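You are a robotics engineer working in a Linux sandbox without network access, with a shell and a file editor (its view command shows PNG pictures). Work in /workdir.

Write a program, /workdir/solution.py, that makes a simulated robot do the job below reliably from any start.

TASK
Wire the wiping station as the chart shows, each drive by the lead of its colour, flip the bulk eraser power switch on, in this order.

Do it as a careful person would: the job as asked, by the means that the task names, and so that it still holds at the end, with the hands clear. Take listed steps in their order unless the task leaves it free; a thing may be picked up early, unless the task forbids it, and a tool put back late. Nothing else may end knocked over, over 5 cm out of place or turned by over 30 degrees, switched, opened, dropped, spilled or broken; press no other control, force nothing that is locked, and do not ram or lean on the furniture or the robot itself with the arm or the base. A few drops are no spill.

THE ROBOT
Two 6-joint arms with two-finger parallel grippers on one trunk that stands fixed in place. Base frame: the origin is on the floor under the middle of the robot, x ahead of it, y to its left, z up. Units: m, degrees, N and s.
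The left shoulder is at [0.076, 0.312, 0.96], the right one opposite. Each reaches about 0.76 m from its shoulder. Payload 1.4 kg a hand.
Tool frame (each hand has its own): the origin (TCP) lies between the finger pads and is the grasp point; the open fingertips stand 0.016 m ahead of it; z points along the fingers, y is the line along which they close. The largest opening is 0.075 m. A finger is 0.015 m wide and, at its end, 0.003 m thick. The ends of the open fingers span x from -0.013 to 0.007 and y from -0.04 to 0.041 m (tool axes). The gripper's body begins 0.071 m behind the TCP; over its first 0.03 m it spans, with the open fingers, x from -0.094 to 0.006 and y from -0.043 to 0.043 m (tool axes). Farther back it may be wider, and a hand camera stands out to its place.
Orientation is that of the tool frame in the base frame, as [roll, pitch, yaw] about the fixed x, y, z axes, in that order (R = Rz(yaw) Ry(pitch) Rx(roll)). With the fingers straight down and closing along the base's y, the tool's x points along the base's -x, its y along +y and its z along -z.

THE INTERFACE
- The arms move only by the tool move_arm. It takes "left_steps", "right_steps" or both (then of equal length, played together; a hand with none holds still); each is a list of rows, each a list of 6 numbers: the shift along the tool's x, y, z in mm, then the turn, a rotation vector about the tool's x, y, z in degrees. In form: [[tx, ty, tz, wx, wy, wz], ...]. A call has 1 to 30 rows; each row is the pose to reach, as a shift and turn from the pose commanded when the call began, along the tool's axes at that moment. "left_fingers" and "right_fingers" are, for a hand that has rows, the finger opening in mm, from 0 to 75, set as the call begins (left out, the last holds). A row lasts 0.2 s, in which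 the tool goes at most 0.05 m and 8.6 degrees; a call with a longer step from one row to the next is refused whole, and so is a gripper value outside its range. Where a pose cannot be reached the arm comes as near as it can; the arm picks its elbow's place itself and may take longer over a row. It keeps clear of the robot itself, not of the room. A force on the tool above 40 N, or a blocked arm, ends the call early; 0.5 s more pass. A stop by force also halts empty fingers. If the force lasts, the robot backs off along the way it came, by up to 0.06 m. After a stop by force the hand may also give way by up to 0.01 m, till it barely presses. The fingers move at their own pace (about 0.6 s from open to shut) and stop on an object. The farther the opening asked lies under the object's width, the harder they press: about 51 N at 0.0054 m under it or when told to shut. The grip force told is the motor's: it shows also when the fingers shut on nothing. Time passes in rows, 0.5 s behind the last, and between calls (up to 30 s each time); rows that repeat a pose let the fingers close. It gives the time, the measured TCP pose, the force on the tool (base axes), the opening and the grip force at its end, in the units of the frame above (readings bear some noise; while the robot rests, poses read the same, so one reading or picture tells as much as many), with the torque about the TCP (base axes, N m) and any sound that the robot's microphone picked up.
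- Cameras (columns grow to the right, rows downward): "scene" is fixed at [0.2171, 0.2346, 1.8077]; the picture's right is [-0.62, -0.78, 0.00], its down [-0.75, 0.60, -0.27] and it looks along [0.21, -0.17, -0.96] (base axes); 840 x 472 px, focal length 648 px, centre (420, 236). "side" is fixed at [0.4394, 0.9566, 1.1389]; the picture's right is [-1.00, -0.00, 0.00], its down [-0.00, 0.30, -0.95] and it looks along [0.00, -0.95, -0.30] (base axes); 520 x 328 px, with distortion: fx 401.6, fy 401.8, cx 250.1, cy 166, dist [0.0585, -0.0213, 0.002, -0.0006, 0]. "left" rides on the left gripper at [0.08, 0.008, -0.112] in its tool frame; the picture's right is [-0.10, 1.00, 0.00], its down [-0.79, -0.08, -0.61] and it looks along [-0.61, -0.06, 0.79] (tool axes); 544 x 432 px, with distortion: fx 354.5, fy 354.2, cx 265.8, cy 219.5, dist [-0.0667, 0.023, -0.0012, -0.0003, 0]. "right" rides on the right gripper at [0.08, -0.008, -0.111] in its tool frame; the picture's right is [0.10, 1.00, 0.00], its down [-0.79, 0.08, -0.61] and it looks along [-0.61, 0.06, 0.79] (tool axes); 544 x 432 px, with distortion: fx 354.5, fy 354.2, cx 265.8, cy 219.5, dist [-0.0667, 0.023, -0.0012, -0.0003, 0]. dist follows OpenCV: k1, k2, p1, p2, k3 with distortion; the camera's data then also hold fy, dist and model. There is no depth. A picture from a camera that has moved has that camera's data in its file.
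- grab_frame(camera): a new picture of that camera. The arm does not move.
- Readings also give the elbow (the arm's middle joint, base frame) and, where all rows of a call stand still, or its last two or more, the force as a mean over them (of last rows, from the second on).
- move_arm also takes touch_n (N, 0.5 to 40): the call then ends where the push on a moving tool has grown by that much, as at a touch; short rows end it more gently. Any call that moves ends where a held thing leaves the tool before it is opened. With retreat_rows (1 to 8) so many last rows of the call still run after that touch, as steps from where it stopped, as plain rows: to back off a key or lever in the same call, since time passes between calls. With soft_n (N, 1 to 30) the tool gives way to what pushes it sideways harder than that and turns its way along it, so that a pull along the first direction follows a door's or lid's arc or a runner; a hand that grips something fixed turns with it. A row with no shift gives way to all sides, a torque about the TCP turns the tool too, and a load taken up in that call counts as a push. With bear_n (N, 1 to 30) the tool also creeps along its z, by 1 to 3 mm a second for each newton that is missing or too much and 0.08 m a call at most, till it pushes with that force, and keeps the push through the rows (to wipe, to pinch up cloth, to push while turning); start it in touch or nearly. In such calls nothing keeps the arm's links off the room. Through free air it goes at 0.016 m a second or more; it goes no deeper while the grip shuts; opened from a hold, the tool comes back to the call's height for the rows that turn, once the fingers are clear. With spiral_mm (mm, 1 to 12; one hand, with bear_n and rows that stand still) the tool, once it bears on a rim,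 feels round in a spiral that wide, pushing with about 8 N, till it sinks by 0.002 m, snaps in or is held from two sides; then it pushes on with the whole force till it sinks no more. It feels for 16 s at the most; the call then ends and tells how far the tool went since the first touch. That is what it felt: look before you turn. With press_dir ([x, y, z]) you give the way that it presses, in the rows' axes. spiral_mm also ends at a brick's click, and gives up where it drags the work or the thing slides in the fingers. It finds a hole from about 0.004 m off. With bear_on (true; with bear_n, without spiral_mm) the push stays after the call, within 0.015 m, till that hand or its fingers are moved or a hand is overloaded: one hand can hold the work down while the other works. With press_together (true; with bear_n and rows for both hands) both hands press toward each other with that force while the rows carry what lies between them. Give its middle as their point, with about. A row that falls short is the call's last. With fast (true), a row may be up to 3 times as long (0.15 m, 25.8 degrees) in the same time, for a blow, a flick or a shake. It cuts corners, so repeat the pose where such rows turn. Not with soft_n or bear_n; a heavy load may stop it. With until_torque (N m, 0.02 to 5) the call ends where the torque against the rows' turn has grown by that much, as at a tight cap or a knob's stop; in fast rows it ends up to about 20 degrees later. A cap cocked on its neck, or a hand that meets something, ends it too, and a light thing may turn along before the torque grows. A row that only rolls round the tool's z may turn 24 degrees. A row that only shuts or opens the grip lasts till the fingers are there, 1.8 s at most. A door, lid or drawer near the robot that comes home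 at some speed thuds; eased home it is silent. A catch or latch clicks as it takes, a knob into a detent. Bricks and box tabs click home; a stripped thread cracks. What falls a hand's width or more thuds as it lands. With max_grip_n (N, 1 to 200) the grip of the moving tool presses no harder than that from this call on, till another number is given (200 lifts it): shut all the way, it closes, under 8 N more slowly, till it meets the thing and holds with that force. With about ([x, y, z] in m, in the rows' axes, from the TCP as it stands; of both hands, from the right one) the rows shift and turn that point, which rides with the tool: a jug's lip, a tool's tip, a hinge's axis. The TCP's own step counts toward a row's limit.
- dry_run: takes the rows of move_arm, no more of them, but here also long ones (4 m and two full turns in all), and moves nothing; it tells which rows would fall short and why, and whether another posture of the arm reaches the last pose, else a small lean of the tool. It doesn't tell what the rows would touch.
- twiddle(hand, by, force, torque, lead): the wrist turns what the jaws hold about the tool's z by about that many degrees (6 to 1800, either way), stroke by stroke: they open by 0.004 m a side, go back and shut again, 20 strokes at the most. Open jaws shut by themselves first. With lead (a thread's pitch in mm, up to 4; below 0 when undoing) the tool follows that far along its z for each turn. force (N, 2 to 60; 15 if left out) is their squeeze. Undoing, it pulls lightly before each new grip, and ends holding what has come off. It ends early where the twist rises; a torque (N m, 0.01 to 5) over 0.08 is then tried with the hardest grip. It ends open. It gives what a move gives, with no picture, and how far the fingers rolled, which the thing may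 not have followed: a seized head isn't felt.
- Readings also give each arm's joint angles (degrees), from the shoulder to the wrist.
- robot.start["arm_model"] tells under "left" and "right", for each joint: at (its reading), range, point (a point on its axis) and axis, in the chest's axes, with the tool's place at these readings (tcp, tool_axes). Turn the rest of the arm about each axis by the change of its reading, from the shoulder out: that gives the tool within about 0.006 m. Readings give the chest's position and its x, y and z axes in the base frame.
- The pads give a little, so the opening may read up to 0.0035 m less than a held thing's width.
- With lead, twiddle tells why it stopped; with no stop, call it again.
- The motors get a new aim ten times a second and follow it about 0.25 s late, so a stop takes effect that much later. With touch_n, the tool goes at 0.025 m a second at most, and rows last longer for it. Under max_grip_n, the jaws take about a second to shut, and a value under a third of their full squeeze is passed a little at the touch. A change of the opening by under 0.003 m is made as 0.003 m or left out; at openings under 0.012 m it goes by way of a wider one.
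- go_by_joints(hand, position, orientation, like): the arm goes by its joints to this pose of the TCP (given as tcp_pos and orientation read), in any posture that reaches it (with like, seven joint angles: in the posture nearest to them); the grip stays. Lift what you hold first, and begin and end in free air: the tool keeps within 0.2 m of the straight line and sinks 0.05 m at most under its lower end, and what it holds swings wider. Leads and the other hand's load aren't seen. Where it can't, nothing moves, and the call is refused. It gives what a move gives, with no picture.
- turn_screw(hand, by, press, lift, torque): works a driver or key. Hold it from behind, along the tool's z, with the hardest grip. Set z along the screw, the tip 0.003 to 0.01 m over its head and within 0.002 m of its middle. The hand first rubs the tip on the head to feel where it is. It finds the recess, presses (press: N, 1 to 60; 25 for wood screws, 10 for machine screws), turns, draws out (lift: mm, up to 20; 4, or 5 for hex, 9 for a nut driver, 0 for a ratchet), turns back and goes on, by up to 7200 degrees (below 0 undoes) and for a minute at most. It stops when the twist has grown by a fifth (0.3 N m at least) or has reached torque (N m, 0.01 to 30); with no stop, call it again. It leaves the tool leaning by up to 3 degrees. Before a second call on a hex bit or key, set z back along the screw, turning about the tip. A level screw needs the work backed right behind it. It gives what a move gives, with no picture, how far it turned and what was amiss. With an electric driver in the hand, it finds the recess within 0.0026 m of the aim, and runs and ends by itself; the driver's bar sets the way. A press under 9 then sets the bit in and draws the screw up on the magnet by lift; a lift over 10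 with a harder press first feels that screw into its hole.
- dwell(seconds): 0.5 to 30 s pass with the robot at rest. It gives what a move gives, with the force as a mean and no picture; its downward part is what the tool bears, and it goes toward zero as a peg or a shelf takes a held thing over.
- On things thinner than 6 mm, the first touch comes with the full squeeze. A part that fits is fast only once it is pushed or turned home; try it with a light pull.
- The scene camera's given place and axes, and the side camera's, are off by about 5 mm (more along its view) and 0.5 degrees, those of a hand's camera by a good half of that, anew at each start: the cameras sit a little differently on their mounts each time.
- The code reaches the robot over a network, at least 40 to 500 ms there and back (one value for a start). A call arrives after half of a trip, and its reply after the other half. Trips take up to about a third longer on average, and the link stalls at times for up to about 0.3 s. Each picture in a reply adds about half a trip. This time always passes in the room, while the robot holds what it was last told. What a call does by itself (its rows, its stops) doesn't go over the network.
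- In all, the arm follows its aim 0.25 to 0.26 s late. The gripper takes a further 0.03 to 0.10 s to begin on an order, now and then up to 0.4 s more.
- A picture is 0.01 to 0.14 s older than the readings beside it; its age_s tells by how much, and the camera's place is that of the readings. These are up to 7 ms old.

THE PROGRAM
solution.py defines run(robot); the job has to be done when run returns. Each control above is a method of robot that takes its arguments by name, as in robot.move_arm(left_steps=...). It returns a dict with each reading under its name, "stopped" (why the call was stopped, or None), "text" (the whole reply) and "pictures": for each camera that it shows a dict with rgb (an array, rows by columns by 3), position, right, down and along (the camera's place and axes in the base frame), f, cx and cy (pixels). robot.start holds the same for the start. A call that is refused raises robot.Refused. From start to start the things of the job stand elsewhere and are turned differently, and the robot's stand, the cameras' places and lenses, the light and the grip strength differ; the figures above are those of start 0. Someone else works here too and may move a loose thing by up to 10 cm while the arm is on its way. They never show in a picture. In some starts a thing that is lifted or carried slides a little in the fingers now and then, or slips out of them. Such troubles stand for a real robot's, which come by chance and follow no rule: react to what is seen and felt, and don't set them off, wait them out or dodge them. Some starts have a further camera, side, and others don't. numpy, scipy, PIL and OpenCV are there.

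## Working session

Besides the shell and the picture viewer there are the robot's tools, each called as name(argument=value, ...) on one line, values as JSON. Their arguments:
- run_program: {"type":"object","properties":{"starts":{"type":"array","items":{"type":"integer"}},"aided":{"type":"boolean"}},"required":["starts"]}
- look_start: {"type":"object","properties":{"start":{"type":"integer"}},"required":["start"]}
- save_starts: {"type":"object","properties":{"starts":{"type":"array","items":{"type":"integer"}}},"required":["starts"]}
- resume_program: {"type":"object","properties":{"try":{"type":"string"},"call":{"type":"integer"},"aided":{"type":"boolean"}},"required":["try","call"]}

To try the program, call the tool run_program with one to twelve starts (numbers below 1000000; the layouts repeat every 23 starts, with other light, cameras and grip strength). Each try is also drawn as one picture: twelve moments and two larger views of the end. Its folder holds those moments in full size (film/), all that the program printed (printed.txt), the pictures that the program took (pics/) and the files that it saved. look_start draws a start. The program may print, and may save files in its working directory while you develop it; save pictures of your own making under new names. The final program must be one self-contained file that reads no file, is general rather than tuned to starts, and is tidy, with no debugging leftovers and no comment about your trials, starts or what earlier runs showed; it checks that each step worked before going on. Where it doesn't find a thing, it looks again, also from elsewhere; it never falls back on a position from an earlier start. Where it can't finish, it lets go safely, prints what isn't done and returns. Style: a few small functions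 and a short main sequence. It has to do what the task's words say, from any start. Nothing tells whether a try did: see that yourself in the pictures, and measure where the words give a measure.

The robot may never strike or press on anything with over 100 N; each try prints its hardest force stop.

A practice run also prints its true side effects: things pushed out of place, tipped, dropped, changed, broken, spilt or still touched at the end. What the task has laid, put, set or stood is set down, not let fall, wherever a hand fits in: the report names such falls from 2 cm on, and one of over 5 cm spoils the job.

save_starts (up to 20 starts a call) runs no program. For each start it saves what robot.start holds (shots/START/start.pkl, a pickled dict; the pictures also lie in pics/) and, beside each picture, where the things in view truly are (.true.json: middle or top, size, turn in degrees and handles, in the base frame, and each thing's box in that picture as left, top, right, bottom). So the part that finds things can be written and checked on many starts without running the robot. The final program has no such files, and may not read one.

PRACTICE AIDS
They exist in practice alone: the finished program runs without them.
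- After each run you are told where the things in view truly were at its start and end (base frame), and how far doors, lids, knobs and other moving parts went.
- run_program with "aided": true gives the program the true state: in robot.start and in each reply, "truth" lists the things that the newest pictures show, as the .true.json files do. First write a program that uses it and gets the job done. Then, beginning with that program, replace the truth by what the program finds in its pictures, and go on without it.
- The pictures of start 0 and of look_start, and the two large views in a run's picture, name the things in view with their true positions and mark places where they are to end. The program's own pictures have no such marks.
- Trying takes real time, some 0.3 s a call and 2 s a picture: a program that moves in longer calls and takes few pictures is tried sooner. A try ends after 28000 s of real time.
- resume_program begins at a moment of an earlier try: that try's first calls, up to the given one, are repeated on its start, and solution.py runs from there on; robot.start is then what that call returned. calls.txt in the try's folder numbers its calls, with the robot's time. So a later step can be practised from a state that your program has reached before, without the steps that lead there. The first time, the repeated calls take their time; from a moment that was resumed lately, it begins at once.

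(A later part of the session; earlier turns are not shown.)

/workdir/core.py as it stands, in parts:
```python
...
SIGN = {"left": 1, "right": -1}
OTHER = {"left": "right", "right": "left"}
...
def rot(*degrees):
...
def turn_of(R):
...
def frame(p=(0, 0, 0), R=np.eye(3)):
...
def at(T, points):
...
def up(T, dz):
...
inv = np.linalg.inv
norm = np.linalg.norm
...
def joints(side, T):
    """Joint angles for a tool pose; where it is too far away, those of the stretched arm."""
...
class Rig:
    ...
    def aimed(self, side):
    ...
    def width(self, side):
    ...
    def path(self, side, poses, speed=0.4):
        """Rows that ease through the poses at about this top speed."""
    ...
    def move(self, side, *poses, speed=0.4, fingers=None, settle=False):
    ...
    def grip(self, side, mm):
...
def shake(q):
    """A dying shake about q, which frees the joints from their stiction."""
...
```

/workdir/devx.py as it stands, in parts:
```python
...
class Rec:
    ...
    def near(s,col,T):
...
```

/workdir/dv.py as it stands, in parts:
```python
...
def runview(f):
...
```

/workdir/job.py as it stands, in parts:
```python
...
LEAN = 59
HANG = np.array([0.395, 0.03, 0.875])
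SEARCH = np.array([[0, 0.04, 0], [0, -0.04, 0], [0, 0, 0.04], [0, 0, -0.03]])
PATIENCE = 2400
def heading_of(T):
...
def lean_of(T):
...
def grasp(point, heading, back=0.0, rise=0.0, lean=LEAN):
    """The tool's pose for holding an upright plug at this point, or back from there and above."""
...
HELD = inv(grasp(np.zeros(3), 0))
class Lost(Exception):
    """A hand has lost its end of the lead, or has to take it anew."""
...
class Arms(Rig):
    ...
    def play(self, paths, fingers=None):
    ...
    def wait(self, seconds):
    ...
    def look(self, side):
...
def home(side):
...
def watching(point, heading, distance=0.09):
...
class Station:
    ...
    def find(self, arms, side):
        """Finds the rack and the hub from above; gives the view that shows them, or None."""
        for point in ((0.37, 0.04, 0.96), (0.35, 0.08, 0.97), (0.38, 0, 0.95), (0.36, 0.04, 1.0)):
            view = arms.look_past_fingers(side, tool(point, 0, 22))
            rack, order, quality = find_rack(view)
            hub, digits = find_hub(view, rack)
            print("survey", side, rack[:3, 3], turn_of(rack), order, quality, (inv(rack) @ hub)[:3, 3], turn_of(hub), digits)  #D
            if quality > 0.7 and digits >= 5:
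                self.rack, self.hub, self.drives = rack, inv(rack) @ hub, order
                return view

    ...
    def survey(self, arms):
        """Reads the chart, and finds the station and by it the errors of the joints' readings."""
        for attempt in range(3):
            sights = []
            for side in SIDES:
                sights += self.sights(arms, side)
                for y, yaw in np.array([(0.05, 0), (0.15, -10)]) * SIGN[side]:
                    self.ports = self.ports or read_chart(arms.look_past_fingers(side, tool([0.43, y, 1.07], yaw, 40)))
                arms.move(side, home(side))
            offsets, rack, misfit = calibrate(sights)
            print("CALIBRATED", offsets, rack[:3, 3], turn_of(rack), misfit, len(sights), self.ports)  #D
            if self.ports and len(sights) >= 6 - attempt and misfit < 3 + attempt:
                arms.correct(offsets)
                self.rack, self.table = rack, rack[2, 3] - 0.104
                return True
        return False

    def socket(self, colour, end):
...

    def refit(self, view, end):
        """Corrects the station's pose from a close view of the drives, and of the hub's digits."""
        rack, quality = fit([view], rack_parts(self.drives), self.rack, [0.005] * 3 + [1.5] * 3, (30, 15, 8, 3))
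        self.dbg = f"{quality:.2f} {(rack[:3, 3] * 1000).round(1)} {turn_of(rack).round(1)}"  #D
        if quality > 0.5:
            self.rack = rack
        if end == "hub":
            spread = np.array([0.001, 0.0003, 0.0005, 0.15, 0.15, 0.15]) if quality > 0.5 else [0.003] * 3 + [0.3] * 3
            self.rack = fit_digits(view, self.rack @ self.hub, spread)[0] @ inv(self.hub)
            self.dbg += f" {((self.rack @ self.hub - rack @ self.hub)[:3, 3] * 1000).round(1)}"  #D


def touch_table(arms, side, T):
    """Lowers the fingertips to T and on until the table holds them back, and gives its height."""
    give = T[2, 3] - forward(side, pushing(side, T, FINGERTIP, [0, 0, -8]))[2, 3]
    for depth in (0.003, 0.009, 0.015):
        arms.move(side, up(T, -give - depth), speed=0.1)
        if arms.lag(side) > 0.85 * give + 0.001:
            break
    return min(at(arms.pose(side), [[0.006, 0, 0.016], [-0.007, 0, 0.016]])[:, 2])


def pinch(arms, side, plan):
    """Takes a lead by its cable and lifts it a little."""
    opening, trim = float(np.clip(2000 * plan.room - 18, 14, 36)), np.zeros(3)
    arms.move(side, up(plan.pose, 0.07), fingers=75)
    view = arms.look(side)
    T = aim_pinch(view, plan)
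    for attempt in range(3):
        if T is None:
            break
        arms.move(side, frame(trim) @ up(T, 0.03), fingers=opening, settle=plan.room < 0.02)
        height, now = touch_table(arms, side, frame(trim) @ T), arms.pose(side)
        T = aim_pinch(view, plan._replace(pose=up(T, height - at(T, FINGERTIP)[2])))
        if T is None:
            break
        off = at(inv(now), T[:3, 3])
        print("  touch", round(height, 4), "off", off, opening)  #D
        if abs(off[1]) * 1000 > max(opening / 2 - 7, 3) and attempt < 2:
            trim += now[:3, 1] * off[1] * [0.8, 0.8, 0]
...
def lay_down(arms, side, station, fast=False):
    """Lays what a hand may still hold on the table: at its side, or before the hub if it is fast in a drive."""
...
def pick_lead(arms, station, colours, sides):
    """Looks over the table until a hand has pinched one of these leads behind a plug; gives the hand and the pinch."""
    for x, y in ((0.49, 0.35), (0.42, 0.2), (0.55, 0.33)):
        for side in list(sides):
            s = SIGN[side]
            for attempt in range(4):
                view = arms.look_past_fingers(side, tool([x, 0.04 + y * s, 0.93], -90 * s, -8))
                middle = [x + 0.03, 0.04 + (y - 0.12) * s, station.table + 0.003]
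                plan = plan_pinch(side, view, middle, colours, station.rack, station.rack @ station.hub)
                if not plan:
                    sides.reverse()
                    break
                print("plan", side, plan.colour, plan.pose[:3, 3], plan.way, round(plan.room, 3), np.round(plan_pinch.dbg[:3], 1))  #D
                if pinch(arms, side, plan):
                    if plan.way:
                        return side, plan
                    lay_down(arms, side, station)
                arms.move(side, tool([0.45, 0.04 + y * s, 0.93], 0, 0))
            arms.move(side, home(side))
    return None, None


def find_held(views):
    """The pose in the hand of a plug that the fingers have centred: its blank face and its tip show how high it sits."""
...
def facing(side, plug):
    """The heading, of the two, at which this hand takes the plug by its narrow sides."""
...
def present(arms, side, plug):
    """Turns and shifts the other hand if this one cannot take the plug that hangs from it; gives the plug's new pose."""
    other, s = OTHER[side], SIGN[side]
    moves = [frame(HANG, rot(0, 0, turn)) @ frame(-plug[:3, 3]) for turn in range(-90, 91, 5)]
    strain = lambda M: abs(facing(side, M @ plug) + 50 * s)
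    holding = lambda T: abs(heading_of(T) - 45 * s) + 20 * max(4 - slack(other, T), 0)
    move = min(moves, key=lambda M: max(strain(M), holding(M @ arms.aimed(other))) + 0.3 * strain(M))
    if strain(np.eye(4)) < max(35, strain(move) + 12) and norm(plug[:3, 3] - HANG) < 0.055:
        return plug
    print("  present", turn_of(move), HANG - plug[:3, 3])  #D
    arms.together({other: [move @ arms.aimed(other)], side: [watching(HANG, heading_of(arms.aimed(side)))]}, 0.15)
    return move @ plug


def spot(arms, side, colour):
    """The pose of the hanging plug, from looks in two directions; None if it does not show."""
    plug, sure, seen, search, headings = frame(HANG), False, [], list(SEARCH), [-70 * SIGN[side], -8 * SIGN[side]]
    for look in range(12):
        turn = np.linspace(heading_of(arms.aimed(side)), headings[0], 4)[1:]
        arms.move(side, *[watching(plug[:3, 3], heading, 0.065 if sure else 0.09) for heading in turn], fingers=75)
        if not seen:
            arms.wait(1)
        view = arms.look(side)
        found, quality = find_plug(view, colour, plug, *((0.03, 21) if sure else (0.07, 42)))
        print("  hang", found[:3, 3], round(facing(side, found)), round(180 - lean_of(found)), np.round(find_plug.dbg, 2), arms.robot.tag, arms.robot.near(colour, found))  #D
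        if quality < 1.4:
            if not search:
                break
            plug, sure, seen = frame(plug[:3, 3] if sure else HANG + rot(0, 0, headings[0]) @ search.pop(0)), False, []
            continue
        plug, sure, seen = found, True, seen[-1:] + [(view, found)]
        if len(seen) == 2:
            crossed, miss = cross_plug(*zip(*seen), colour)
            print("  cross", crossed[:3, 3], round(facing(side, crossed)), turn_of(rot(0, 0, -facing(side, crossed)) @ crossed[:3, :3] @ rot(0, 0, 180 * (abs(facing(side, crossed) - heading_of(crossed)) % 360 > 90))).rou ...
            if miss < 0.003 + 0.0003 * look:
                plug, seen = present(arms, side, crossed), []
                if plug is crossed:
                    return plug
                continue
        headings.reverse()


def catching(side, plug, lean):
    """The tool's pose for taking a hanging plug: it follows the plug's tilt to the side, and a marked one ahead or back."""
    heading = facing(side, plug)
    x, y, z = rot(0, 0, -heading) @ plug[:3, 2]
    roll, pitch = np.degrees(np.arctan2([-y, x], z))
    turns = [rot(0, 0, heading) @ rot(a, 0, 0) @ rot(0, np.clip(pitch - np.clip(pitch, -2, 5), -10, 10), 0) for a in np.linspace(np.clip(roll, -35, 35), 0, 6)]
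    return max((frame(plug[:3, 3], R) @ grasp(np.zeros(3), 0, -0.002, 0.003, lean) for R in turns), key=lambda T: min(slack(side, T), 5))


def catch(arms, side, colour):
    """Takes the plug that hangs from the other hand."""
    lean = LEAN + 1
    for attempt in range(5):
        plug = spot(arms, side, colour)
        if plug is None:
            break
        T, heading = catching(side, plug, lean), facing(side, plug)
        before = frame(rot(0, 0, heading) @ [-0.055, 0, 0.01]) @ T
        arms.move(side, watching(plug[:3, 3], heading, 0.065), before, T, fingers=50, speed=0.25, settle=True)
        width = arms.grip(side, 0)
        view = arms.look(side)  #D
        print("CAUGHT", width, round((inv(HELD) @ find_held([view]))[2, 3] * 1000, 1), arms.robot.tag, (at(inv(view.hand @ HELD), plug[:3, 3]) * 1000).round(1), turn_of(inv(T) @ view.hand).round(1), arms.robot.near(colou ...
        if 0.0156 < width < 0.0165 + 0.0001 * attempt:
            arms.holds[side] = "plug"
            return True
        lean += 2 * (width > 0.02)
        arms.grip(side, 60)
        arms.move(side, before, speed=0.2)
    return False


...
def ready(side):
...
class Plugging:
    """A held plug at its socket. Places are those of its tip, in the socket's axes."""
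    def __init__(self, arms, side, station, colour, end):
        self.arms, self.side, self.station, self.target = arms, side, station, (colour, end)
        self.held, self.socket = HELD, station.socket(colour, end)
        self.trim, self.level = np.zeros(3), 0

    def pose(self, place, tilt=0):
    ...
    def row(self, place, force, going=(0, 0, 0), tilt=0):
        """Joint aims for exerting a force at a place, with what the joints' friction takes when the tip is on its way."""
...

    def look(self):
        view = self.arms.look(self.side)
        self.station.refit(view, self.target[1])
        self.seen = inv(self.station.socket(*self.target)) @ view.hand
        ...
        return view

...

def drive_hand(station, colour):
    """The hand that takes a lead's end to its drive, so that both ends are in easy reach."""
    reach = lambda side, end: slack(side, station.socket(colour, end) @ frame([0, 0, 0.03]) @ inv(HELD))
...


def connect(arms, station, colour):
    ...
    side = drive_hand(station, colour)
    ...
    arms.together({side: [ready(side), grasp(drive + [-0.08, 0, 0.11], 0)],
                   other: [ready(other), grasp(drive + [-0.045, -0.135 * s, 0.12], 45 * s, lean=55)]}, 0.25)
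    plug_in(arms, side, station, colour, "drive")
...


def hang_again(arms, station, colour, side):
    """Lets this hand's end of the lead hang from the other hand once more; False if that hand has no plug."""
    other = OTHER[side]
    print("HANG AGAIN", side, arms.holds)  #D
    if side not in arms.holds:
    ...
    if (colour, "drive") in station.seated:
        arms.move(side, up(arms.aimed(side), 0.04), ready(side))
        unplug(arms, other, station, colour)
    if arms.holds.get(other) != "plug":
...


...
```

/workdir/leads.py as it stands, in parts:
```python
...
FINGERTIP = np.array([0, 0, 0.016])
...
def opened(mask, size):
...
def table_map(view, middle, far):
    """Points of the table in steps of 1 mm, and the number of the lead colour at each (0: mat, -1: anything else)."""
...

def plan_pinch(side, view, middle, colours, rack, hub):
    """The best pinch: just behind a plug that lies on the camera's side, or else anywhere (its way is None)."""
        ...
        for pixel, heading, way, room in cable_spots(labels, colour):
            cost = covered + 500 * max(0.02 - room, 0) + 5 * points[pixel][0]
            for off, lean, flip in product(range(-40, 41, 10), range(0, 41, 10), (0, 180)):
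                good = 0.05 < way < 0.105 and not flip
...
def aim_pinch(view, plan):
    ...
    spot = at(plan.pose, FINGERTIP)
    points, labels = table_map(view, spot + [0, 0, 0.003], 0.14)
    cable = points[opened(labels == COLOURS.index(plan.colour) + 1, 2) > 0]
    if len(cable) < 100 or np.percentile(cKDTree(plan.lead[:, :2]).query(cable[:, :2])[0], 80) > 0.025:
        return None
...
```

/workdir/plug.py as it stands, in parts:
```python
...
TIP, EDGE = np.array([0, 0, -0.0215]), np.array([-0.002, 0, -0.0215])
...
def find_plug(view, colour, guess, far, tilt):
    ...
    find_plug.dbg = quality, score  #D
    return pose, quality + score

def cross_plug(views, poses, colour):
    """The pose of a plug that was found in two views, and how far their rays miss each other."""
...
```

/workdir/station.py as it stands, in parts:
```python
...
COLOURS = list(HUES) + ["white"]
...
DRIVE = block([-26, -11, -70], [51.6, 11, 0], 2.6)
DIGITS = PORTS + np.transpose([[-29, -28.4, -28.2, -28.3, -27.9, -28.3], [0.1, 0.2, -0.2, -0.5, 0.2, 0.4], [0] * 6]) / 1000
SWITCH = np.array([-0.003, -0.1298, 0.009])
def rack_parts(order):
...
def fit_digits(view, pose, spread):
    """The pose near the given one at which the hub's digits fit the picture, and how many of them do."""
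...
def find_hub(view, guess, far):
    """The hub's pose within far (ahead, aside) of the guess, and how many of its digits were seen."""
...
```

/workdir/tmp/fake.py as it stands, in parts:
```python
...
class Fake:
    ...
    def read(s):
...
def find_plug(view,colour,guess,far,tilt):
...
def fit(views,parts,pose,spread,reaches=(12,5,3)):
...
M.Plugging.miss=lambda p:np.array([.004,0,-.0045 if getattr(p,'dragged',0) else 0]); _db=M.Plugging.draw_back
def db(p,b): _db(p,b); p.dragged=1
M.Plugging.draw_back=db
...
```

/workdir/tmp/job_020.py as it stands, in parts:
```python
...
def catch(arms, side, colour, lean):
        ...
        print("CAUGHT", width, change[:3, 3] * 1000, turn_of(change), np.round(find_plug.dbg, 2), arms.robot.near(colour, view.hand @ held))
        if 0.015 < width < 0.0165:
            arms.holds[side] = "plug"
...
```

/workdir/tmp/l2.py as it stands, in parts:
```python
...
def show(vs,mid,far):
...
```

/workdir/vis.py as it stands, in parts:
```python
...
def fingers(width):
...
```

```bash
cd /workdir; cp job.py old/job_024.py; python3 - <<'E'
def edit(f,*pairs):
    s=open(f).read()
    for a,b in pairs:
        assert s.count(a)==1,(f,s.count(a),a)
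        s=s.replace(a,b)
    open(f,'w').write(s)
def between(f,a,b,new):
    s=open(f).read(); i=s.index(a); j=s.index(b,i); open(f,'w').write(s[:i]+new+s[j:])
open('tmp/ed.py','w').write('''def edit(f,*pairs):
    s=open(f).read()
    for a,b in pairs:
        assert s.count(a)==1,(f,s.count(a),a)
        s=s.replace(a,b)
    open(f,'w').write(s)
def between(f,a,b,new):
    s=open(f).read(); i=s.index(a); j=s.index(b,i); open(f,'w').write(s[:i]+new+s[j:])
''')
edit('station.py',('[0.1, 0.2, -0.2, -0.5, 0.2, 0.4]','[0.4, 0.5, 0.1, -0.2, 0.5, 0.7]'))
edit('plug.py',('return pose, quality + score','return pose, quality + score + 0.35 * (colour == "white")'))
edit('leads.py',
('def plan_pinch(side, view, middle, colours, rack, hub):','def plan_pinch(side, view, middle, colours, rack, hub, missed):'),
('cost = covered + 500 * max(0.02 - room, 0) + 5 * points[pixel][0]','''cost = covered + 500 * max(0.02 - room, 0) + 5 * points[pixel][0]
            cost += 3 * sum(norm(points[pixel] - place) < 0.025 for place in missed)'''),
('''table_map(view, spot + [0, 0, 0.003], 0.14)
    cable = points[opened(labels == COLOURS.index(plan.colour) + 1, 2) > 0]
    if len(cable) < 100 or''','''table_map(view, spot + [0, 0, 0.003], 0.14)
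    cable = points[(opened(labels == COLOURS.index(plan.colour) + 1, 2) > 0) & (norm(points - spot, axis=2) < 0.05)]
    if len(cable) < 60 or'''))
edit('job.py',
('SEARCH = np.array([[0, 0.04, 0], [0, -0.04, 0], [0, 0, 0.04], [0, 0, -0.03]])',
 'SEARCH = np.array([[0, 0, 0], [0, 0, 1], [-3, 0, 2], [0, 3, -1], [3, 0, 3], [0, -3, -2], [0, 0, 0]]) / 100'),
('hub, digits = find_hub(view, rack)','hub, digits = find_hub(view, rack @ frame([-0.105, 0, -0.0755]), (0.04, 0.07))'),
('arms.move(side, up(T, -give - depth), speed=0.1)','arms.move(side, up(T, -give - depth), speed=0.06)'),
('arms.move(side, up(plan.pose, 0.07), fingers=75)','arms.move(side, up(plan.pose, 0.1), up(plan.pose, 0.05), fingers=75)'),
('frame(trim) @ up(T, 0.03), fingers=opening','frame(trim) @ up(T, 0.02), fingers=opening'),
('''gives the hand and the pinch."""
''','''gives the hand and the pinch."""
    missed = []
'''),
('station.rack, station.rack @ station.hub)\n                if not plan','station.rack, station.rack @ station.hub, missed)\n                if not plan'),
('''                    lay_down(arms, side, station)
                arms.move''','''                    lay_down(arms, side, station)
                missed.append(at(plan.pose, FINGERTIP))
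                arms.move'''),
('def catching(side, plug, lean):','def catching(side, plug, rise, lean):'),
('grasp(np.zeros(3), 0, -0.002, 0.003, lean)','grasp(np.zeros(3), 0, -0.0045, rise, lean)'),
('    lean = LEAN + 1\n','    lean, rise = LEAN + 1, 0.003 if arms.holds[OTHER[side]] == "cable" else 0.005\n'),
('catching(side, plug, lean), facing','catching(side, plug, rise, lean), facing'),
('if 0.0156 < width','if 0.015 < width'),
('watching(plug[:3, 3], heading, 0.065), before','watching(plug[:3, 3], heading, 0.075), before'),
)
between('job.py','    def refit(self, view, end):','def touch_table','''    def refit(self, view, end, clear=False):
        """Corrects the station's pose from a close view of the drives and of the hub's digits; from a clear one, the hub's too."""
        rack, quality = fit([view], rack_parts(self.drives), self.rack, [0.005] * 3 + [1.5] * 3, (30, 15, 8, 3))
        if clear and quality < 0.5:
            rack, quality = fit([view], rack_parts(self.drives), self.rack, [0.015] * 3 + [3] * 3, (60, 40, 20, 8, 3))
        self.dbg = f"{quality:.2f} {(rack[:3, 3] * 1000).round(1)} {turn_of(rack).round(1)}"  #D
        if quality > 0.5:
            self.rack = rack
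        if end == "hub" and clear:
            hub = find_hub(view, self.rack @ self.hub, (0.02, 0.018))[0]
            hub, digits = fit_digits(view, hub, [0.005, 0.005, 0.003, 0.3, 0.1, 1.5])
            self.dbg += f" n{digits} {((hub - self.rack @ self.hub)[:3, 3] * 1000).round(1)}"  #D
            if digits >= 3:
                self.hub = inv(self.rack) @ hub
        elif end == "hub":
            hub, digits = fit_digits(view, self.rack @ self.hub, [0.001 if quality > 0.5 else 0.003] * 3 + [0.15, 0.1, 0.3])
            self.dbg += f" n{digits} {((hub - self.rack @ self.hub)[:3, 3] * 1000).round(1)}"  #D
            self.rack = hub @ inv(self.hub)


''')
between('job.py','def spot(arms, side, colour):','def catching','''def spot(arms, side, colour):
    """The pose of the hanging plug, from looks in two directions; None if it does not show."""
    headings, swinging = [3 - 100 * SIGN[side], 3 - 43 * SIGN[side]], True
    for attempt, shift in enumerate(SEARCH):
        seen = []
        for heading in headings:
            turn = np.linspace(heading_of(arms.aimed(side)), heading, 4)[1:]
            arms.move(side, *[watching(HANG + shift, angle) for angle in turn], fingers=75)
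            if swinging:
                arms.wait(3)
            view, swinging = arms.look(side), False
            found, quality = find_plug(view, colour, frame(HANG + shift), 0.075, 42)
            print("  hang", found[:3, 3], round(facing(side, found)), round(180 - lean_of(found)), np.round(find_plug.dbg, 2), arms.robot.tag, arms.robot.near(colour, found))  #D
            seen += [(view, found)] * int(quality > 1.4)
        headings.reverse()
        if len(seen) == 2:
            plug, miss = cross_plug(*zip(*seen), colour)
            print("  cross", plug[:3, 3], round(facing(side, plug)), turn_of(rot(0, 0, -facing(side, plug)) @ plug[:3, :3] @ rot(0, 0, 180 * (abs(facing(side, plug) - heading_of(plug)) % 360 > 90))).round(), round(miss * 1000, 1))  #D
            if miss < 0.004 + 0.001 * attempt:
                swinging = attempt < 5 and present(arms, side, plug)
                if not swinging:
                    return plug


''')
edit('job.py',
('''"""Turns and shifts the other hand if this one cannot take the plug that hangs from it; gives the plug's new pose."""''','''"""Turns and shifts the other hand if this one cannot take the plug that hangs from it; True if it did."""'''),
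('''< 0.055:
        return plug''','''< 0.055:
        return False'''),
('    return move @ plug\n','    return True\n'))
between('job.py','    def look(self):\n        view = self.arms.look(self.side)','def drive_hand','''    def look(self, clear=False):
        view = self.arms.look(self.side)
        self.station.refit(view, self.target[1], clear)
        self.seen = inv(self.station.socket(*self.target)) @ view.hand
        print("  ", *self.target, self.arms.robot.tag, "q", self.station.dbg, "miss", (self.miss() * 1000).round(1), turn_of(self.seen @ self.held).round(1), self.arms.heard, self.arms.robot.near(self.target[0], view.hand @ self.held))  #D
        return view

    def miss(self):
        return at(self.seen @ self.held, TIP) - [0, 0, self.level]

    def entered(self):
        x, y, z = self.miss()
        return abs(x) < 0.012 and abs(y) < 0.003 and -0.012 < z < -0.0013

    def approach(self, *places):
        """Looks at the socket from these places, and gives the views."""
        views = []
        for place in places:
            self.arms.move(self.side, self.pose(place), speed=0.25)
            views.append(self.look(clear=True))
            self.socket = self.station.socket(*self.target)
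        return views

    def gauge(self):
        """Measures how high the plug sits in the fingers."""
        self.held, self.level = find_held(self.approach((-0.04, 0, 0.035), (0.006, 0, 0.016))), 0
        print("   held", (inv(HELD) @ self.held)[2, 3] * 1000, self.arms.width(self.side))  #D

    def land(self, place, first):
        """Sets the tip down. How high it first shows to stand tells how far ahead in the fingers it is."""
        aim = place + self.trim
        hover = self.arms.path(self.side, [self.pose(aim + [0, 0, 0.006])], 0.15)
        self.arms.play({self.side: hover + shake(hover[-1]) + [self.row(aim, [0, 0, -f], (0, 0, -1)) for f in (0, 2, 4, 4)]})
        view, shift = self.look(), np.zeros(3)
        if first and abs(self.miss()[2]) < 0.0014:
            ray = (at(self.held, EDGE) - at(inv(view.hand), view.eye[:3, 3])) * [1, 0, 1]
            shift = ray * np.clip(0.001 / norm(ray) - 0.85 * self.miss()[2] / (self.seen[2, :3] @ ray), -0.06, 0.06)
            self.held = frame(shift) @ self.held
            self.level = self.miss()[2]
            print("      shift", (self.seen[:3, :3] @ shift * 1000).round(1), "level", round(self.level * 1000, 1))  #D
        self.landed = aim + self.seen[:3, :3] @ shift
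        error = (place - self.miss() + self.landed - aim) * [1, 1, 0]
        self.trim = np.clip(self.trim + error * (0.9 if first else 0.6), -0.012, 0.012)

    def draw_back(self):
        """Drags the tip over the socket's mouth and presses; the next drag is stronger if this one falls short."""
        x = self.miss()[0]
        ways = np.r_[np.arange(0, x + 0.009, 0.0015), x + 0.009]
        rows = [self.row(self.landed - [way, 0, 0], [-self.pull, 0, -4], (-1, 0, 0)) for way in ways]
        presses = ((0.007, 7), (0.002, 10), (0, 10), (0, 10), (0, 4))
        self.arms.play({self.side: rows + [self.row(self.landed - [x + way, 0, 0], [0, 0, -f], (0, 0, -1)) for way, f in presses]})
        self.look()
        self.pull = min(self.pull + 0.7 * (self.miss()[0] > -0.003), 7)

    def enter(self, aside):
        """Sets the plug down behind the socket and draws it back until it drops in."""
        self.gauge()
        for attempt, behind in enumerate((0.009, 0.006, 0.006, 0.008, 0.006)):
            self.land(np.array([behind, aside, 0]), attempt == 0)
            x, y, z = self.miss()
            if not self.entered() and 0.002 < x < 0.014 and abs(y - aside) < 0.0012 and z > -0.003:
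                self.draw_back()
            if self.entered():
                return True
        return False

    def grip_higher(self):
        """Moves the fingers up the entered plug, so that their tips do not hold it off the socket."""
        arms, side, now = self.arms, self.side, self.arms.pose(self.side)
        arms.play({side: [joints(side, now)]}, {side: 26})
        for rise in (0.008, 0.011, 0.014):
            arms.move(side, up(now, rise), settle=True)
            if arms.pose(side)[2, 3] > now[2, 3] + 0.0035:
                break
        print("HIGHER", arms.pose(side)[:3, 3] - now[:3, 3])  #D
        self.held = inv(arms.pose(side)) @ now @ self.held
        arms.grip(side, 0)
        arms.holds[side] = "plug"

    def seat(self):
        """Pushes the entered plug home, rocking it, until it snaps in."""
        steps = ((0.5, 0), (1, 0), (1, 0), (1, 4), (1, 4), (1, -3), (1, -3), (0.5, 0), (0, 0), (0, 0))
        for force, too_high in ((18, 0.02), (22, 0.0015), (25, 0), (27, -0.003), (28, 0)):
            if "snap" in self.arms.heard or not self.entered():
                break
            if self.miss()[2] < -0.0035 and (inv(HELD) @ self.held)[2, 3] > too_high:
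                self.grip_higher()
            place = self.place() - [0, 0, 0.002]
            self.arms.play({self.side: [self.row(place, [0, 0, -share * force], tilt=tilt) for share, tilt in steps]})
            print("SEAT", force, self.arms.heard)  #D
            if "snap" not in self.arms.heard:
                self.look()
        return "snap" in self.arms.heard

    def pull_out(self, *forces):
        """Draws the plug out of the socket; False if it is fast."""
        for force in forces:
            place = self.place()
            steps = ((0, 0.5), (0, 1), (0, 1), (0, 1), (0.01, 0.5), (0.025, 0))
            self.arms.play({self.side: [self.row(place + [0, 0, z], [0, 0, share * force]) for z, share in steps]})
            print("PULL", force, self.place() - place, self.arms.heard)  #D
            if self.place()[2] > place[2] + 0.012:
                return True
        self.arms.move(self.side, self.pose(place))
        return False

    def leave(self):
        self.arms.play({self.side: [joints(self.side, self.arms.pose(self.side))]}, {self.side: 32})
        self.arms.move(self.side, self.pose((-0.035, 0, 0.002)), self.pose((-0.08, 0, 0.035)), home(self.side), speed=0.3)


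def plug_in(arms, side, station, colour, end):
    """Puts the held plug into its socket and lets go of it."""
    plug, arms.heard = Plugging(arms, side, station, colour, end), ""
    for aside in (0, 0.0007, -0.0007):
        if plug.enter(aside) and plug.seat() or not plug.pull_out(7, 11):
            station.seated.add((colour, end))
            return plug.leave()
    raise Lost(side)


def beside(station, colour, side):
    """Where this hand waits with its end of a lead while the other works at the drive."""
    return grasp(station.socket(colour, "drive")[:3, 3] + [-0.045, 0.135 * SIGN[side], 0.12], -45 * SIGN[side], lean=55)


def unplug(arms, side, station, colour):
    """Takes a lead's plug out of its drive again."""
    print("UNPLUG", side, colour)  #D
    plug = Plugging(arms, side, station, colour, "drive")
    arms.move(side, plug.pose((-0.08, 0, 0.035)), fingers=36)
    plug.approach((-0.04, 0, 0.015), (-0.025, 0, 0))
    arms.move(side, plug.pose((0.003, 0, -0.005)), speed=0.15, settle=True)
    if 0.015 < arms.grip(side, 0) < 0.0175 and plug.pull_out(18, 27):
        arms.holds[side] = "plug"
        station.seated.remove((colour, "drive"))
    else:
        plug.leave()


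''')
edit('job.py',
('self.trim, self.level = np.zeros(3), 0','self.trim, self.level, self.pull = np.array([0, -0.001 * SIGN[side], 0]), 0, 4.2'),
('''    other, s = OTHER[side], SIGN[side]
    drive, port =''','''    other = OTHER[side]
    drive, port ='''),
('other: [ready(other), grasp(drive + [-0.045, -0.135 * s, 0.12], 45 * s, lean=55)]}','other: [ready(other), beside(station, colour, other)]}'),
('arms.move(side, up(arms.aimed(side), 0.04), ready(side))\n','arms.move(side, up(arms.aimed(side), 0.04), ready(side), beside(station, colour, side))\n'),
)
E
grep -n "Lost(side)" job.py; python3 assemble.py dbg; for a in "4 0 1" "5 0.004 2" "3 0.008 3"; do python3 tmp/fake.py $a | grep -v -E '^ +(hang|cross|touch|pinched|held|shift|sight|\w+ (hub|drive))|^(SEAT|CAUGHT|CHECK|plan|survey)' | sort | uniq -c | sort -rn | head -30; done
```

```text
57:                raise Lost(side)
509:    raise Lost(side)
1310 lines
      1 CALIBRATED {'left': array([0., 0., 0., 0., 0., 0.]), 'right': array([0., 0., 0., 0., 0., 0.])} [0.5867 0.0553 0.842 ] [0.0053 0.7009 8.408 ] 1 6 ['yellow', 'blue', 'red', 'orange', 'green', 'white']
      1   present [ 0.  0. 50.] [ 0.0048 -0.006  -0.0004]
      1   present [  0.   0. -55.] [-0.0204 -0.0065 -0.0166]
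      1 CALIBRATED {'left': array([0., 0., 0., 0., 0., 0.]), 'right': array([0., 0., 0., 0., 0., 0.])} [0.5774 0.0488 0.8377] [-1.0999  1.7544  7.7303] 1 6 ['yellow', 'blue', 'red', 'orange', 'green', 'white']
      1   present [ 0.  0. 55.] [ 0.0028  0.0077 -0.0065]
      1   present [ 0.  0. 30.] [-0.0045  0.001  -0.0055]
      1 CALIBRATED {'left': array([0., 0., 0., 0., 0., 0.]), 'right': array([0., 0., 0., 0., 0., 0.])} [0.5645 0.0695 0.8442] [ 1.5451  0.6775 -4.901 ] 1 6 ['yellow', 'blue', 'red', 'orange', 'green', 'white']
      1   present [ 0.  0. 65.] [-0.0141  0.0002  0.0037]
      1   present [ 0.  0. 60.] [-0.0088 -0.0058 -0.0109]
      1   present [  0.   0. -30.] [ 0.0106  0.0039 -0.0048]Traceback (most recent call last):
  File "/workdir/tmp/fake.py", line 62, in <module>
    f=Fake(); M.run(f); print('t',f.t,'calls',f.calls,'pics',f.pics)
              ~~~~~^^^
  File "/workdir/solution.py", line 1308, in run
    try: job_run(Rec(robot,not os.environ.get('FAKE')))
         ~~~~~~~^^^^^^^^^^^^^^^^^^^^^^^^^^^^^^^^^^^^^^^
  File "/workdir/solution.py", line 1257, in run
    wire(arms, station, side, plan)
    ~~~~^^^^^^^^^^^^^^^^^^^^^^^^^^^
  File "/workdir/solution.py", line 1206, in wire
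    return connect(arms, station, plan.colour)
  File "/workdir/solution.py", line 1177, in connect
    plug_in(arms, side, station, colour, "drive")
    ~~~~~~~^^^^^^^^^^^^^^^^^^^^^^^^^^^^^^^^^^^^^^
  File "/workdir/solution.py", line 1139, in plug_in
    if plug.enter(aside) and plug.seat() or not plug.pull_out(7, 11):
       ~~~~~~~~~~^^^^^^^
  File "/workdir/solution.py", line 1085, in enter
    self.draw_back()
    ~~~~~~~~~~~~~~^^
TypeError: db() missing 1 required positional argument: 'b'
Traceback (most recent call last):
  File "/workdir/tmp/fake.py", line 62, in <module>
    f=Fake(); M.run(f); print('t',f.t,'calls',f.calls,'pics',f.pics)
              ~~~~~^^^
  File "/workdir/solution.py", line 1308, in run
    try: job_run(Rec(robot,not os.environ.get('FAKE')))
         ~~~~~~~^^^^^^^^^^^^^^^^^^^^^^^^^^^^^^^^^^^^^^^
  File "/workdir/solution.py", line 1257, in run
    wire(arms, station, side, plan)
    ~~~~^^^^^^^^^^^^^^^^^^^^^^^^^^^
  File "/workdir/solution.py", line 1206, in wire
    return connect(arms, station, plan.colour)
  File "/workdir/solution.py", line 1177, in connect
    plug_in(arms, side, station, colour, "drive")
    ~~~~~~~^^^^^^^^^^^^^^^^^^^^^^^^^^^^^^^^^^^^^^
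  File "/workdir/solution.py", line 1139, in plug_in
    if plug.enter(aside) and plug.seat() or not plug.pull_out(7, 11):
       ~~~~~~~~~~^^^^^^^
  File "/workdir/solution.py", line 1085, in enter
    self.draw_back()
    ~~~~~~~~~~~~~~^^
TypeError: db() missing 1 required positional argument: 'b'
Traceback (most recent call last):
  File "/workdir/tmp/fake.py", line 62, in <module>
    f=Fake(); M.run(f); print('t',f.t,'calls',f.calls,'pics',f.pics)
              ~~~~~^^^
  File "/workdir/solution.py", line 1308, in run
    try: job_run(Rec(robot,not os.environ.get('FAKE')))
         ~~~~~~~^^^^^^^^^^^^^^^^^^^^^^^^^^^^^^^^^^^^^^^
  File "/workdir/solution.py", line 1257, in run
    wire(arms, station, side, plan)
    ~~~~^^^^^^^^^^^^^^^^^^^^^^^^^^^
  File "/workdir/solution.py", line 1206, in wire
    return connect(arms, station, plan.colour)
  File "/workdir/solution.py", line 1177, in connect
    plug_in(arms, side, station, colour, "drive")
    ~~~~~~~^^^^^^^^^^^^^^^^^^^^^^^^^^^^^^^^^^^^^^
  File "/workdir/solution.py", line 1139, in plug_in
    if plug.enter(aside) and plug.seat() or not plug.pull_out(7, 11):
       ~~~~~~~~~~^^^^^^^
  File "/workdir/solution.py", line 1085, in enter
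    self.draw_back()
    ~~~~~~~~~~~~~~^^
TypeError: db() missing 1 required positional argument: 'b'
```

```bash
cd /workdir; python3 - <<'E'
import sys; sys.path.insert(0,'tmp')
from ed import *
edit('tmp/fake.py',('def db(p,b): _db(p,b); p.dragged=1','def db(p): _db(p); p.dragged=1'))
edit('job.py',('or not plug.pull_out(7, 11):','or not plug.pull_out(7, 11) and plug.entered():'))
E
python3 assemble.py dbg; for a in "4 0 1" "5 0.004 2" "3 0.008 3"; do python3 tmp/fake.py $a | grep -v -E '^ +(hang|cross|touch|pinched|held|shift|sight|present|\w+ (hub|drive))|^(SEAT|CAUGHT|CHECK|plan|survey|CALIB)' | sort | uniq -c | sort -rn | head -30; done
```

```text
1310 lines
      1 t 681.7999999999989 calls 299 pics 152
      1 SWITCH 26  0 -0.006233378057874803
      1 SWITCH 18  0 -0.006233378057874803
      1 SWITCH 12  0 -0.006233378057874803
      1 Not done: all leads are wired, but the switch is still off.
      1 LOW SLACK left 1.0 pinch:828 < pick_lead:884 < run:1254 < run:1308
      1 t 779.1999999999978 calls 340 pics 168
      1 SWITCH 26  0 -0.0066911928421052435
      1 SWITCH 18  0 -0.0066911928421052435
      1 SWITCH 12  0 -0.0066911928421052435
      1 SLIPPED left plug 0
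      1 Not done: all leads are wired, but the switch is still off.
      1 LOW SLACK left 3.4 pinch:828 < pick_lead:884 < run:1254 < run:1308
      1 LAY DOWN right
      1 HANG AGAIN left {'right': 'cable'}
      1 t 941.6999999999937 calls 417 pics 211
      1 SWITCH 26  0 -0.00695280656921915
      1 SWITCH 18  0 -0.00695280656921915
      1 SWITCH 12  0 -0.00695280656921915
      1 SLIPPED right plug 0
      1 SLIPPED left plug 0
      1 Not done: all leads are wired, but the switch is still off.
      1 LOW SLACK left 3.1 pinch:828 < pick_lead:884 < run:1254 < run:1308
      1 LOW SLACK left 1.7 catch:967 < wire:1204 < run:1257 < run:1308
      1 LAY DOWN right
      1 HANG AGAIN right {}
      1 HANG AGAIN left {'right': 'plug'}
```

```bash
cd /workdir; sed -n 828p solution.py; cat > tmp/t1.py <<'E'
import sys,re; sys.path.insert(0,'/workdir')
from dv import *
from job import *
cv2.setNumThreads(1)
for f in ('runs/024_start9/p040_lspot.pkl','runs/024_start9/p052_rspot.pkl'):
    v=runview(f); t=time.process_time(); r=find_plug(v,'orange',frame(HANG),.075,42); print(time.process_time()-t,r[1],r[0][:3,3])
E
python3 tmp/t1.py; grep -B1 -A3 -m3 'spot' runs/024_start9/log.txt | cut -c1-150; sed -i 's/^CAP=450/CAP=1000/' devx.py; python3 assemble.py dbg
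```

```text
    arms.move(side, up(plan.pose, 0.1), up(plan.pose, 0.05), fingers=75)
5.60566911 2.2232336976729945 [0.3949 0.0355 0.8964]
5.776531079000001 2.00844622795341 [0.4045 0.0372 0.878 ]
  #37 move t=50.7 (176s) l:[0.3618, 0.1284, 0.9748] w=0.075 F=[0.1, 0.9, 1.2] r:[0.3589, -0.0079, 1.1101] w=0.0017 F=[0.3, -0.2, 2.1] hand_over  
  #38 move t=51.5 (181s) l:[0.3622, 0.1278, 0.9753] w=0.075 F=[0.0, 0.7, 2.1] spot  
  #39 dwel t=53.1 (189s) spot  
  hang [0.3947 0.0353 0.8962] -45 4 [1.15 1.09] 040_lspot 
  #41 move t=59.6 (226s) l:[0.3177, 0.0394, 0.9695] w=0.075 F=[-0.9, 3.7, -2.7] spot  
  hang [0.3925 0.0332 0.8887] -44 4 [1.12 1.02] 042_lspot 
  cross [0.3947 0.0321 0.8912] -45 [-4. -1.  0.] 6.8
1310 lines
```

```bash
cd /workdir; rm -rf runs/019_start[0267] runs/022_start*; df -h /workdir | tail -1
```

```text
/dev/vda        252G  3.6G   78G   5% /
```

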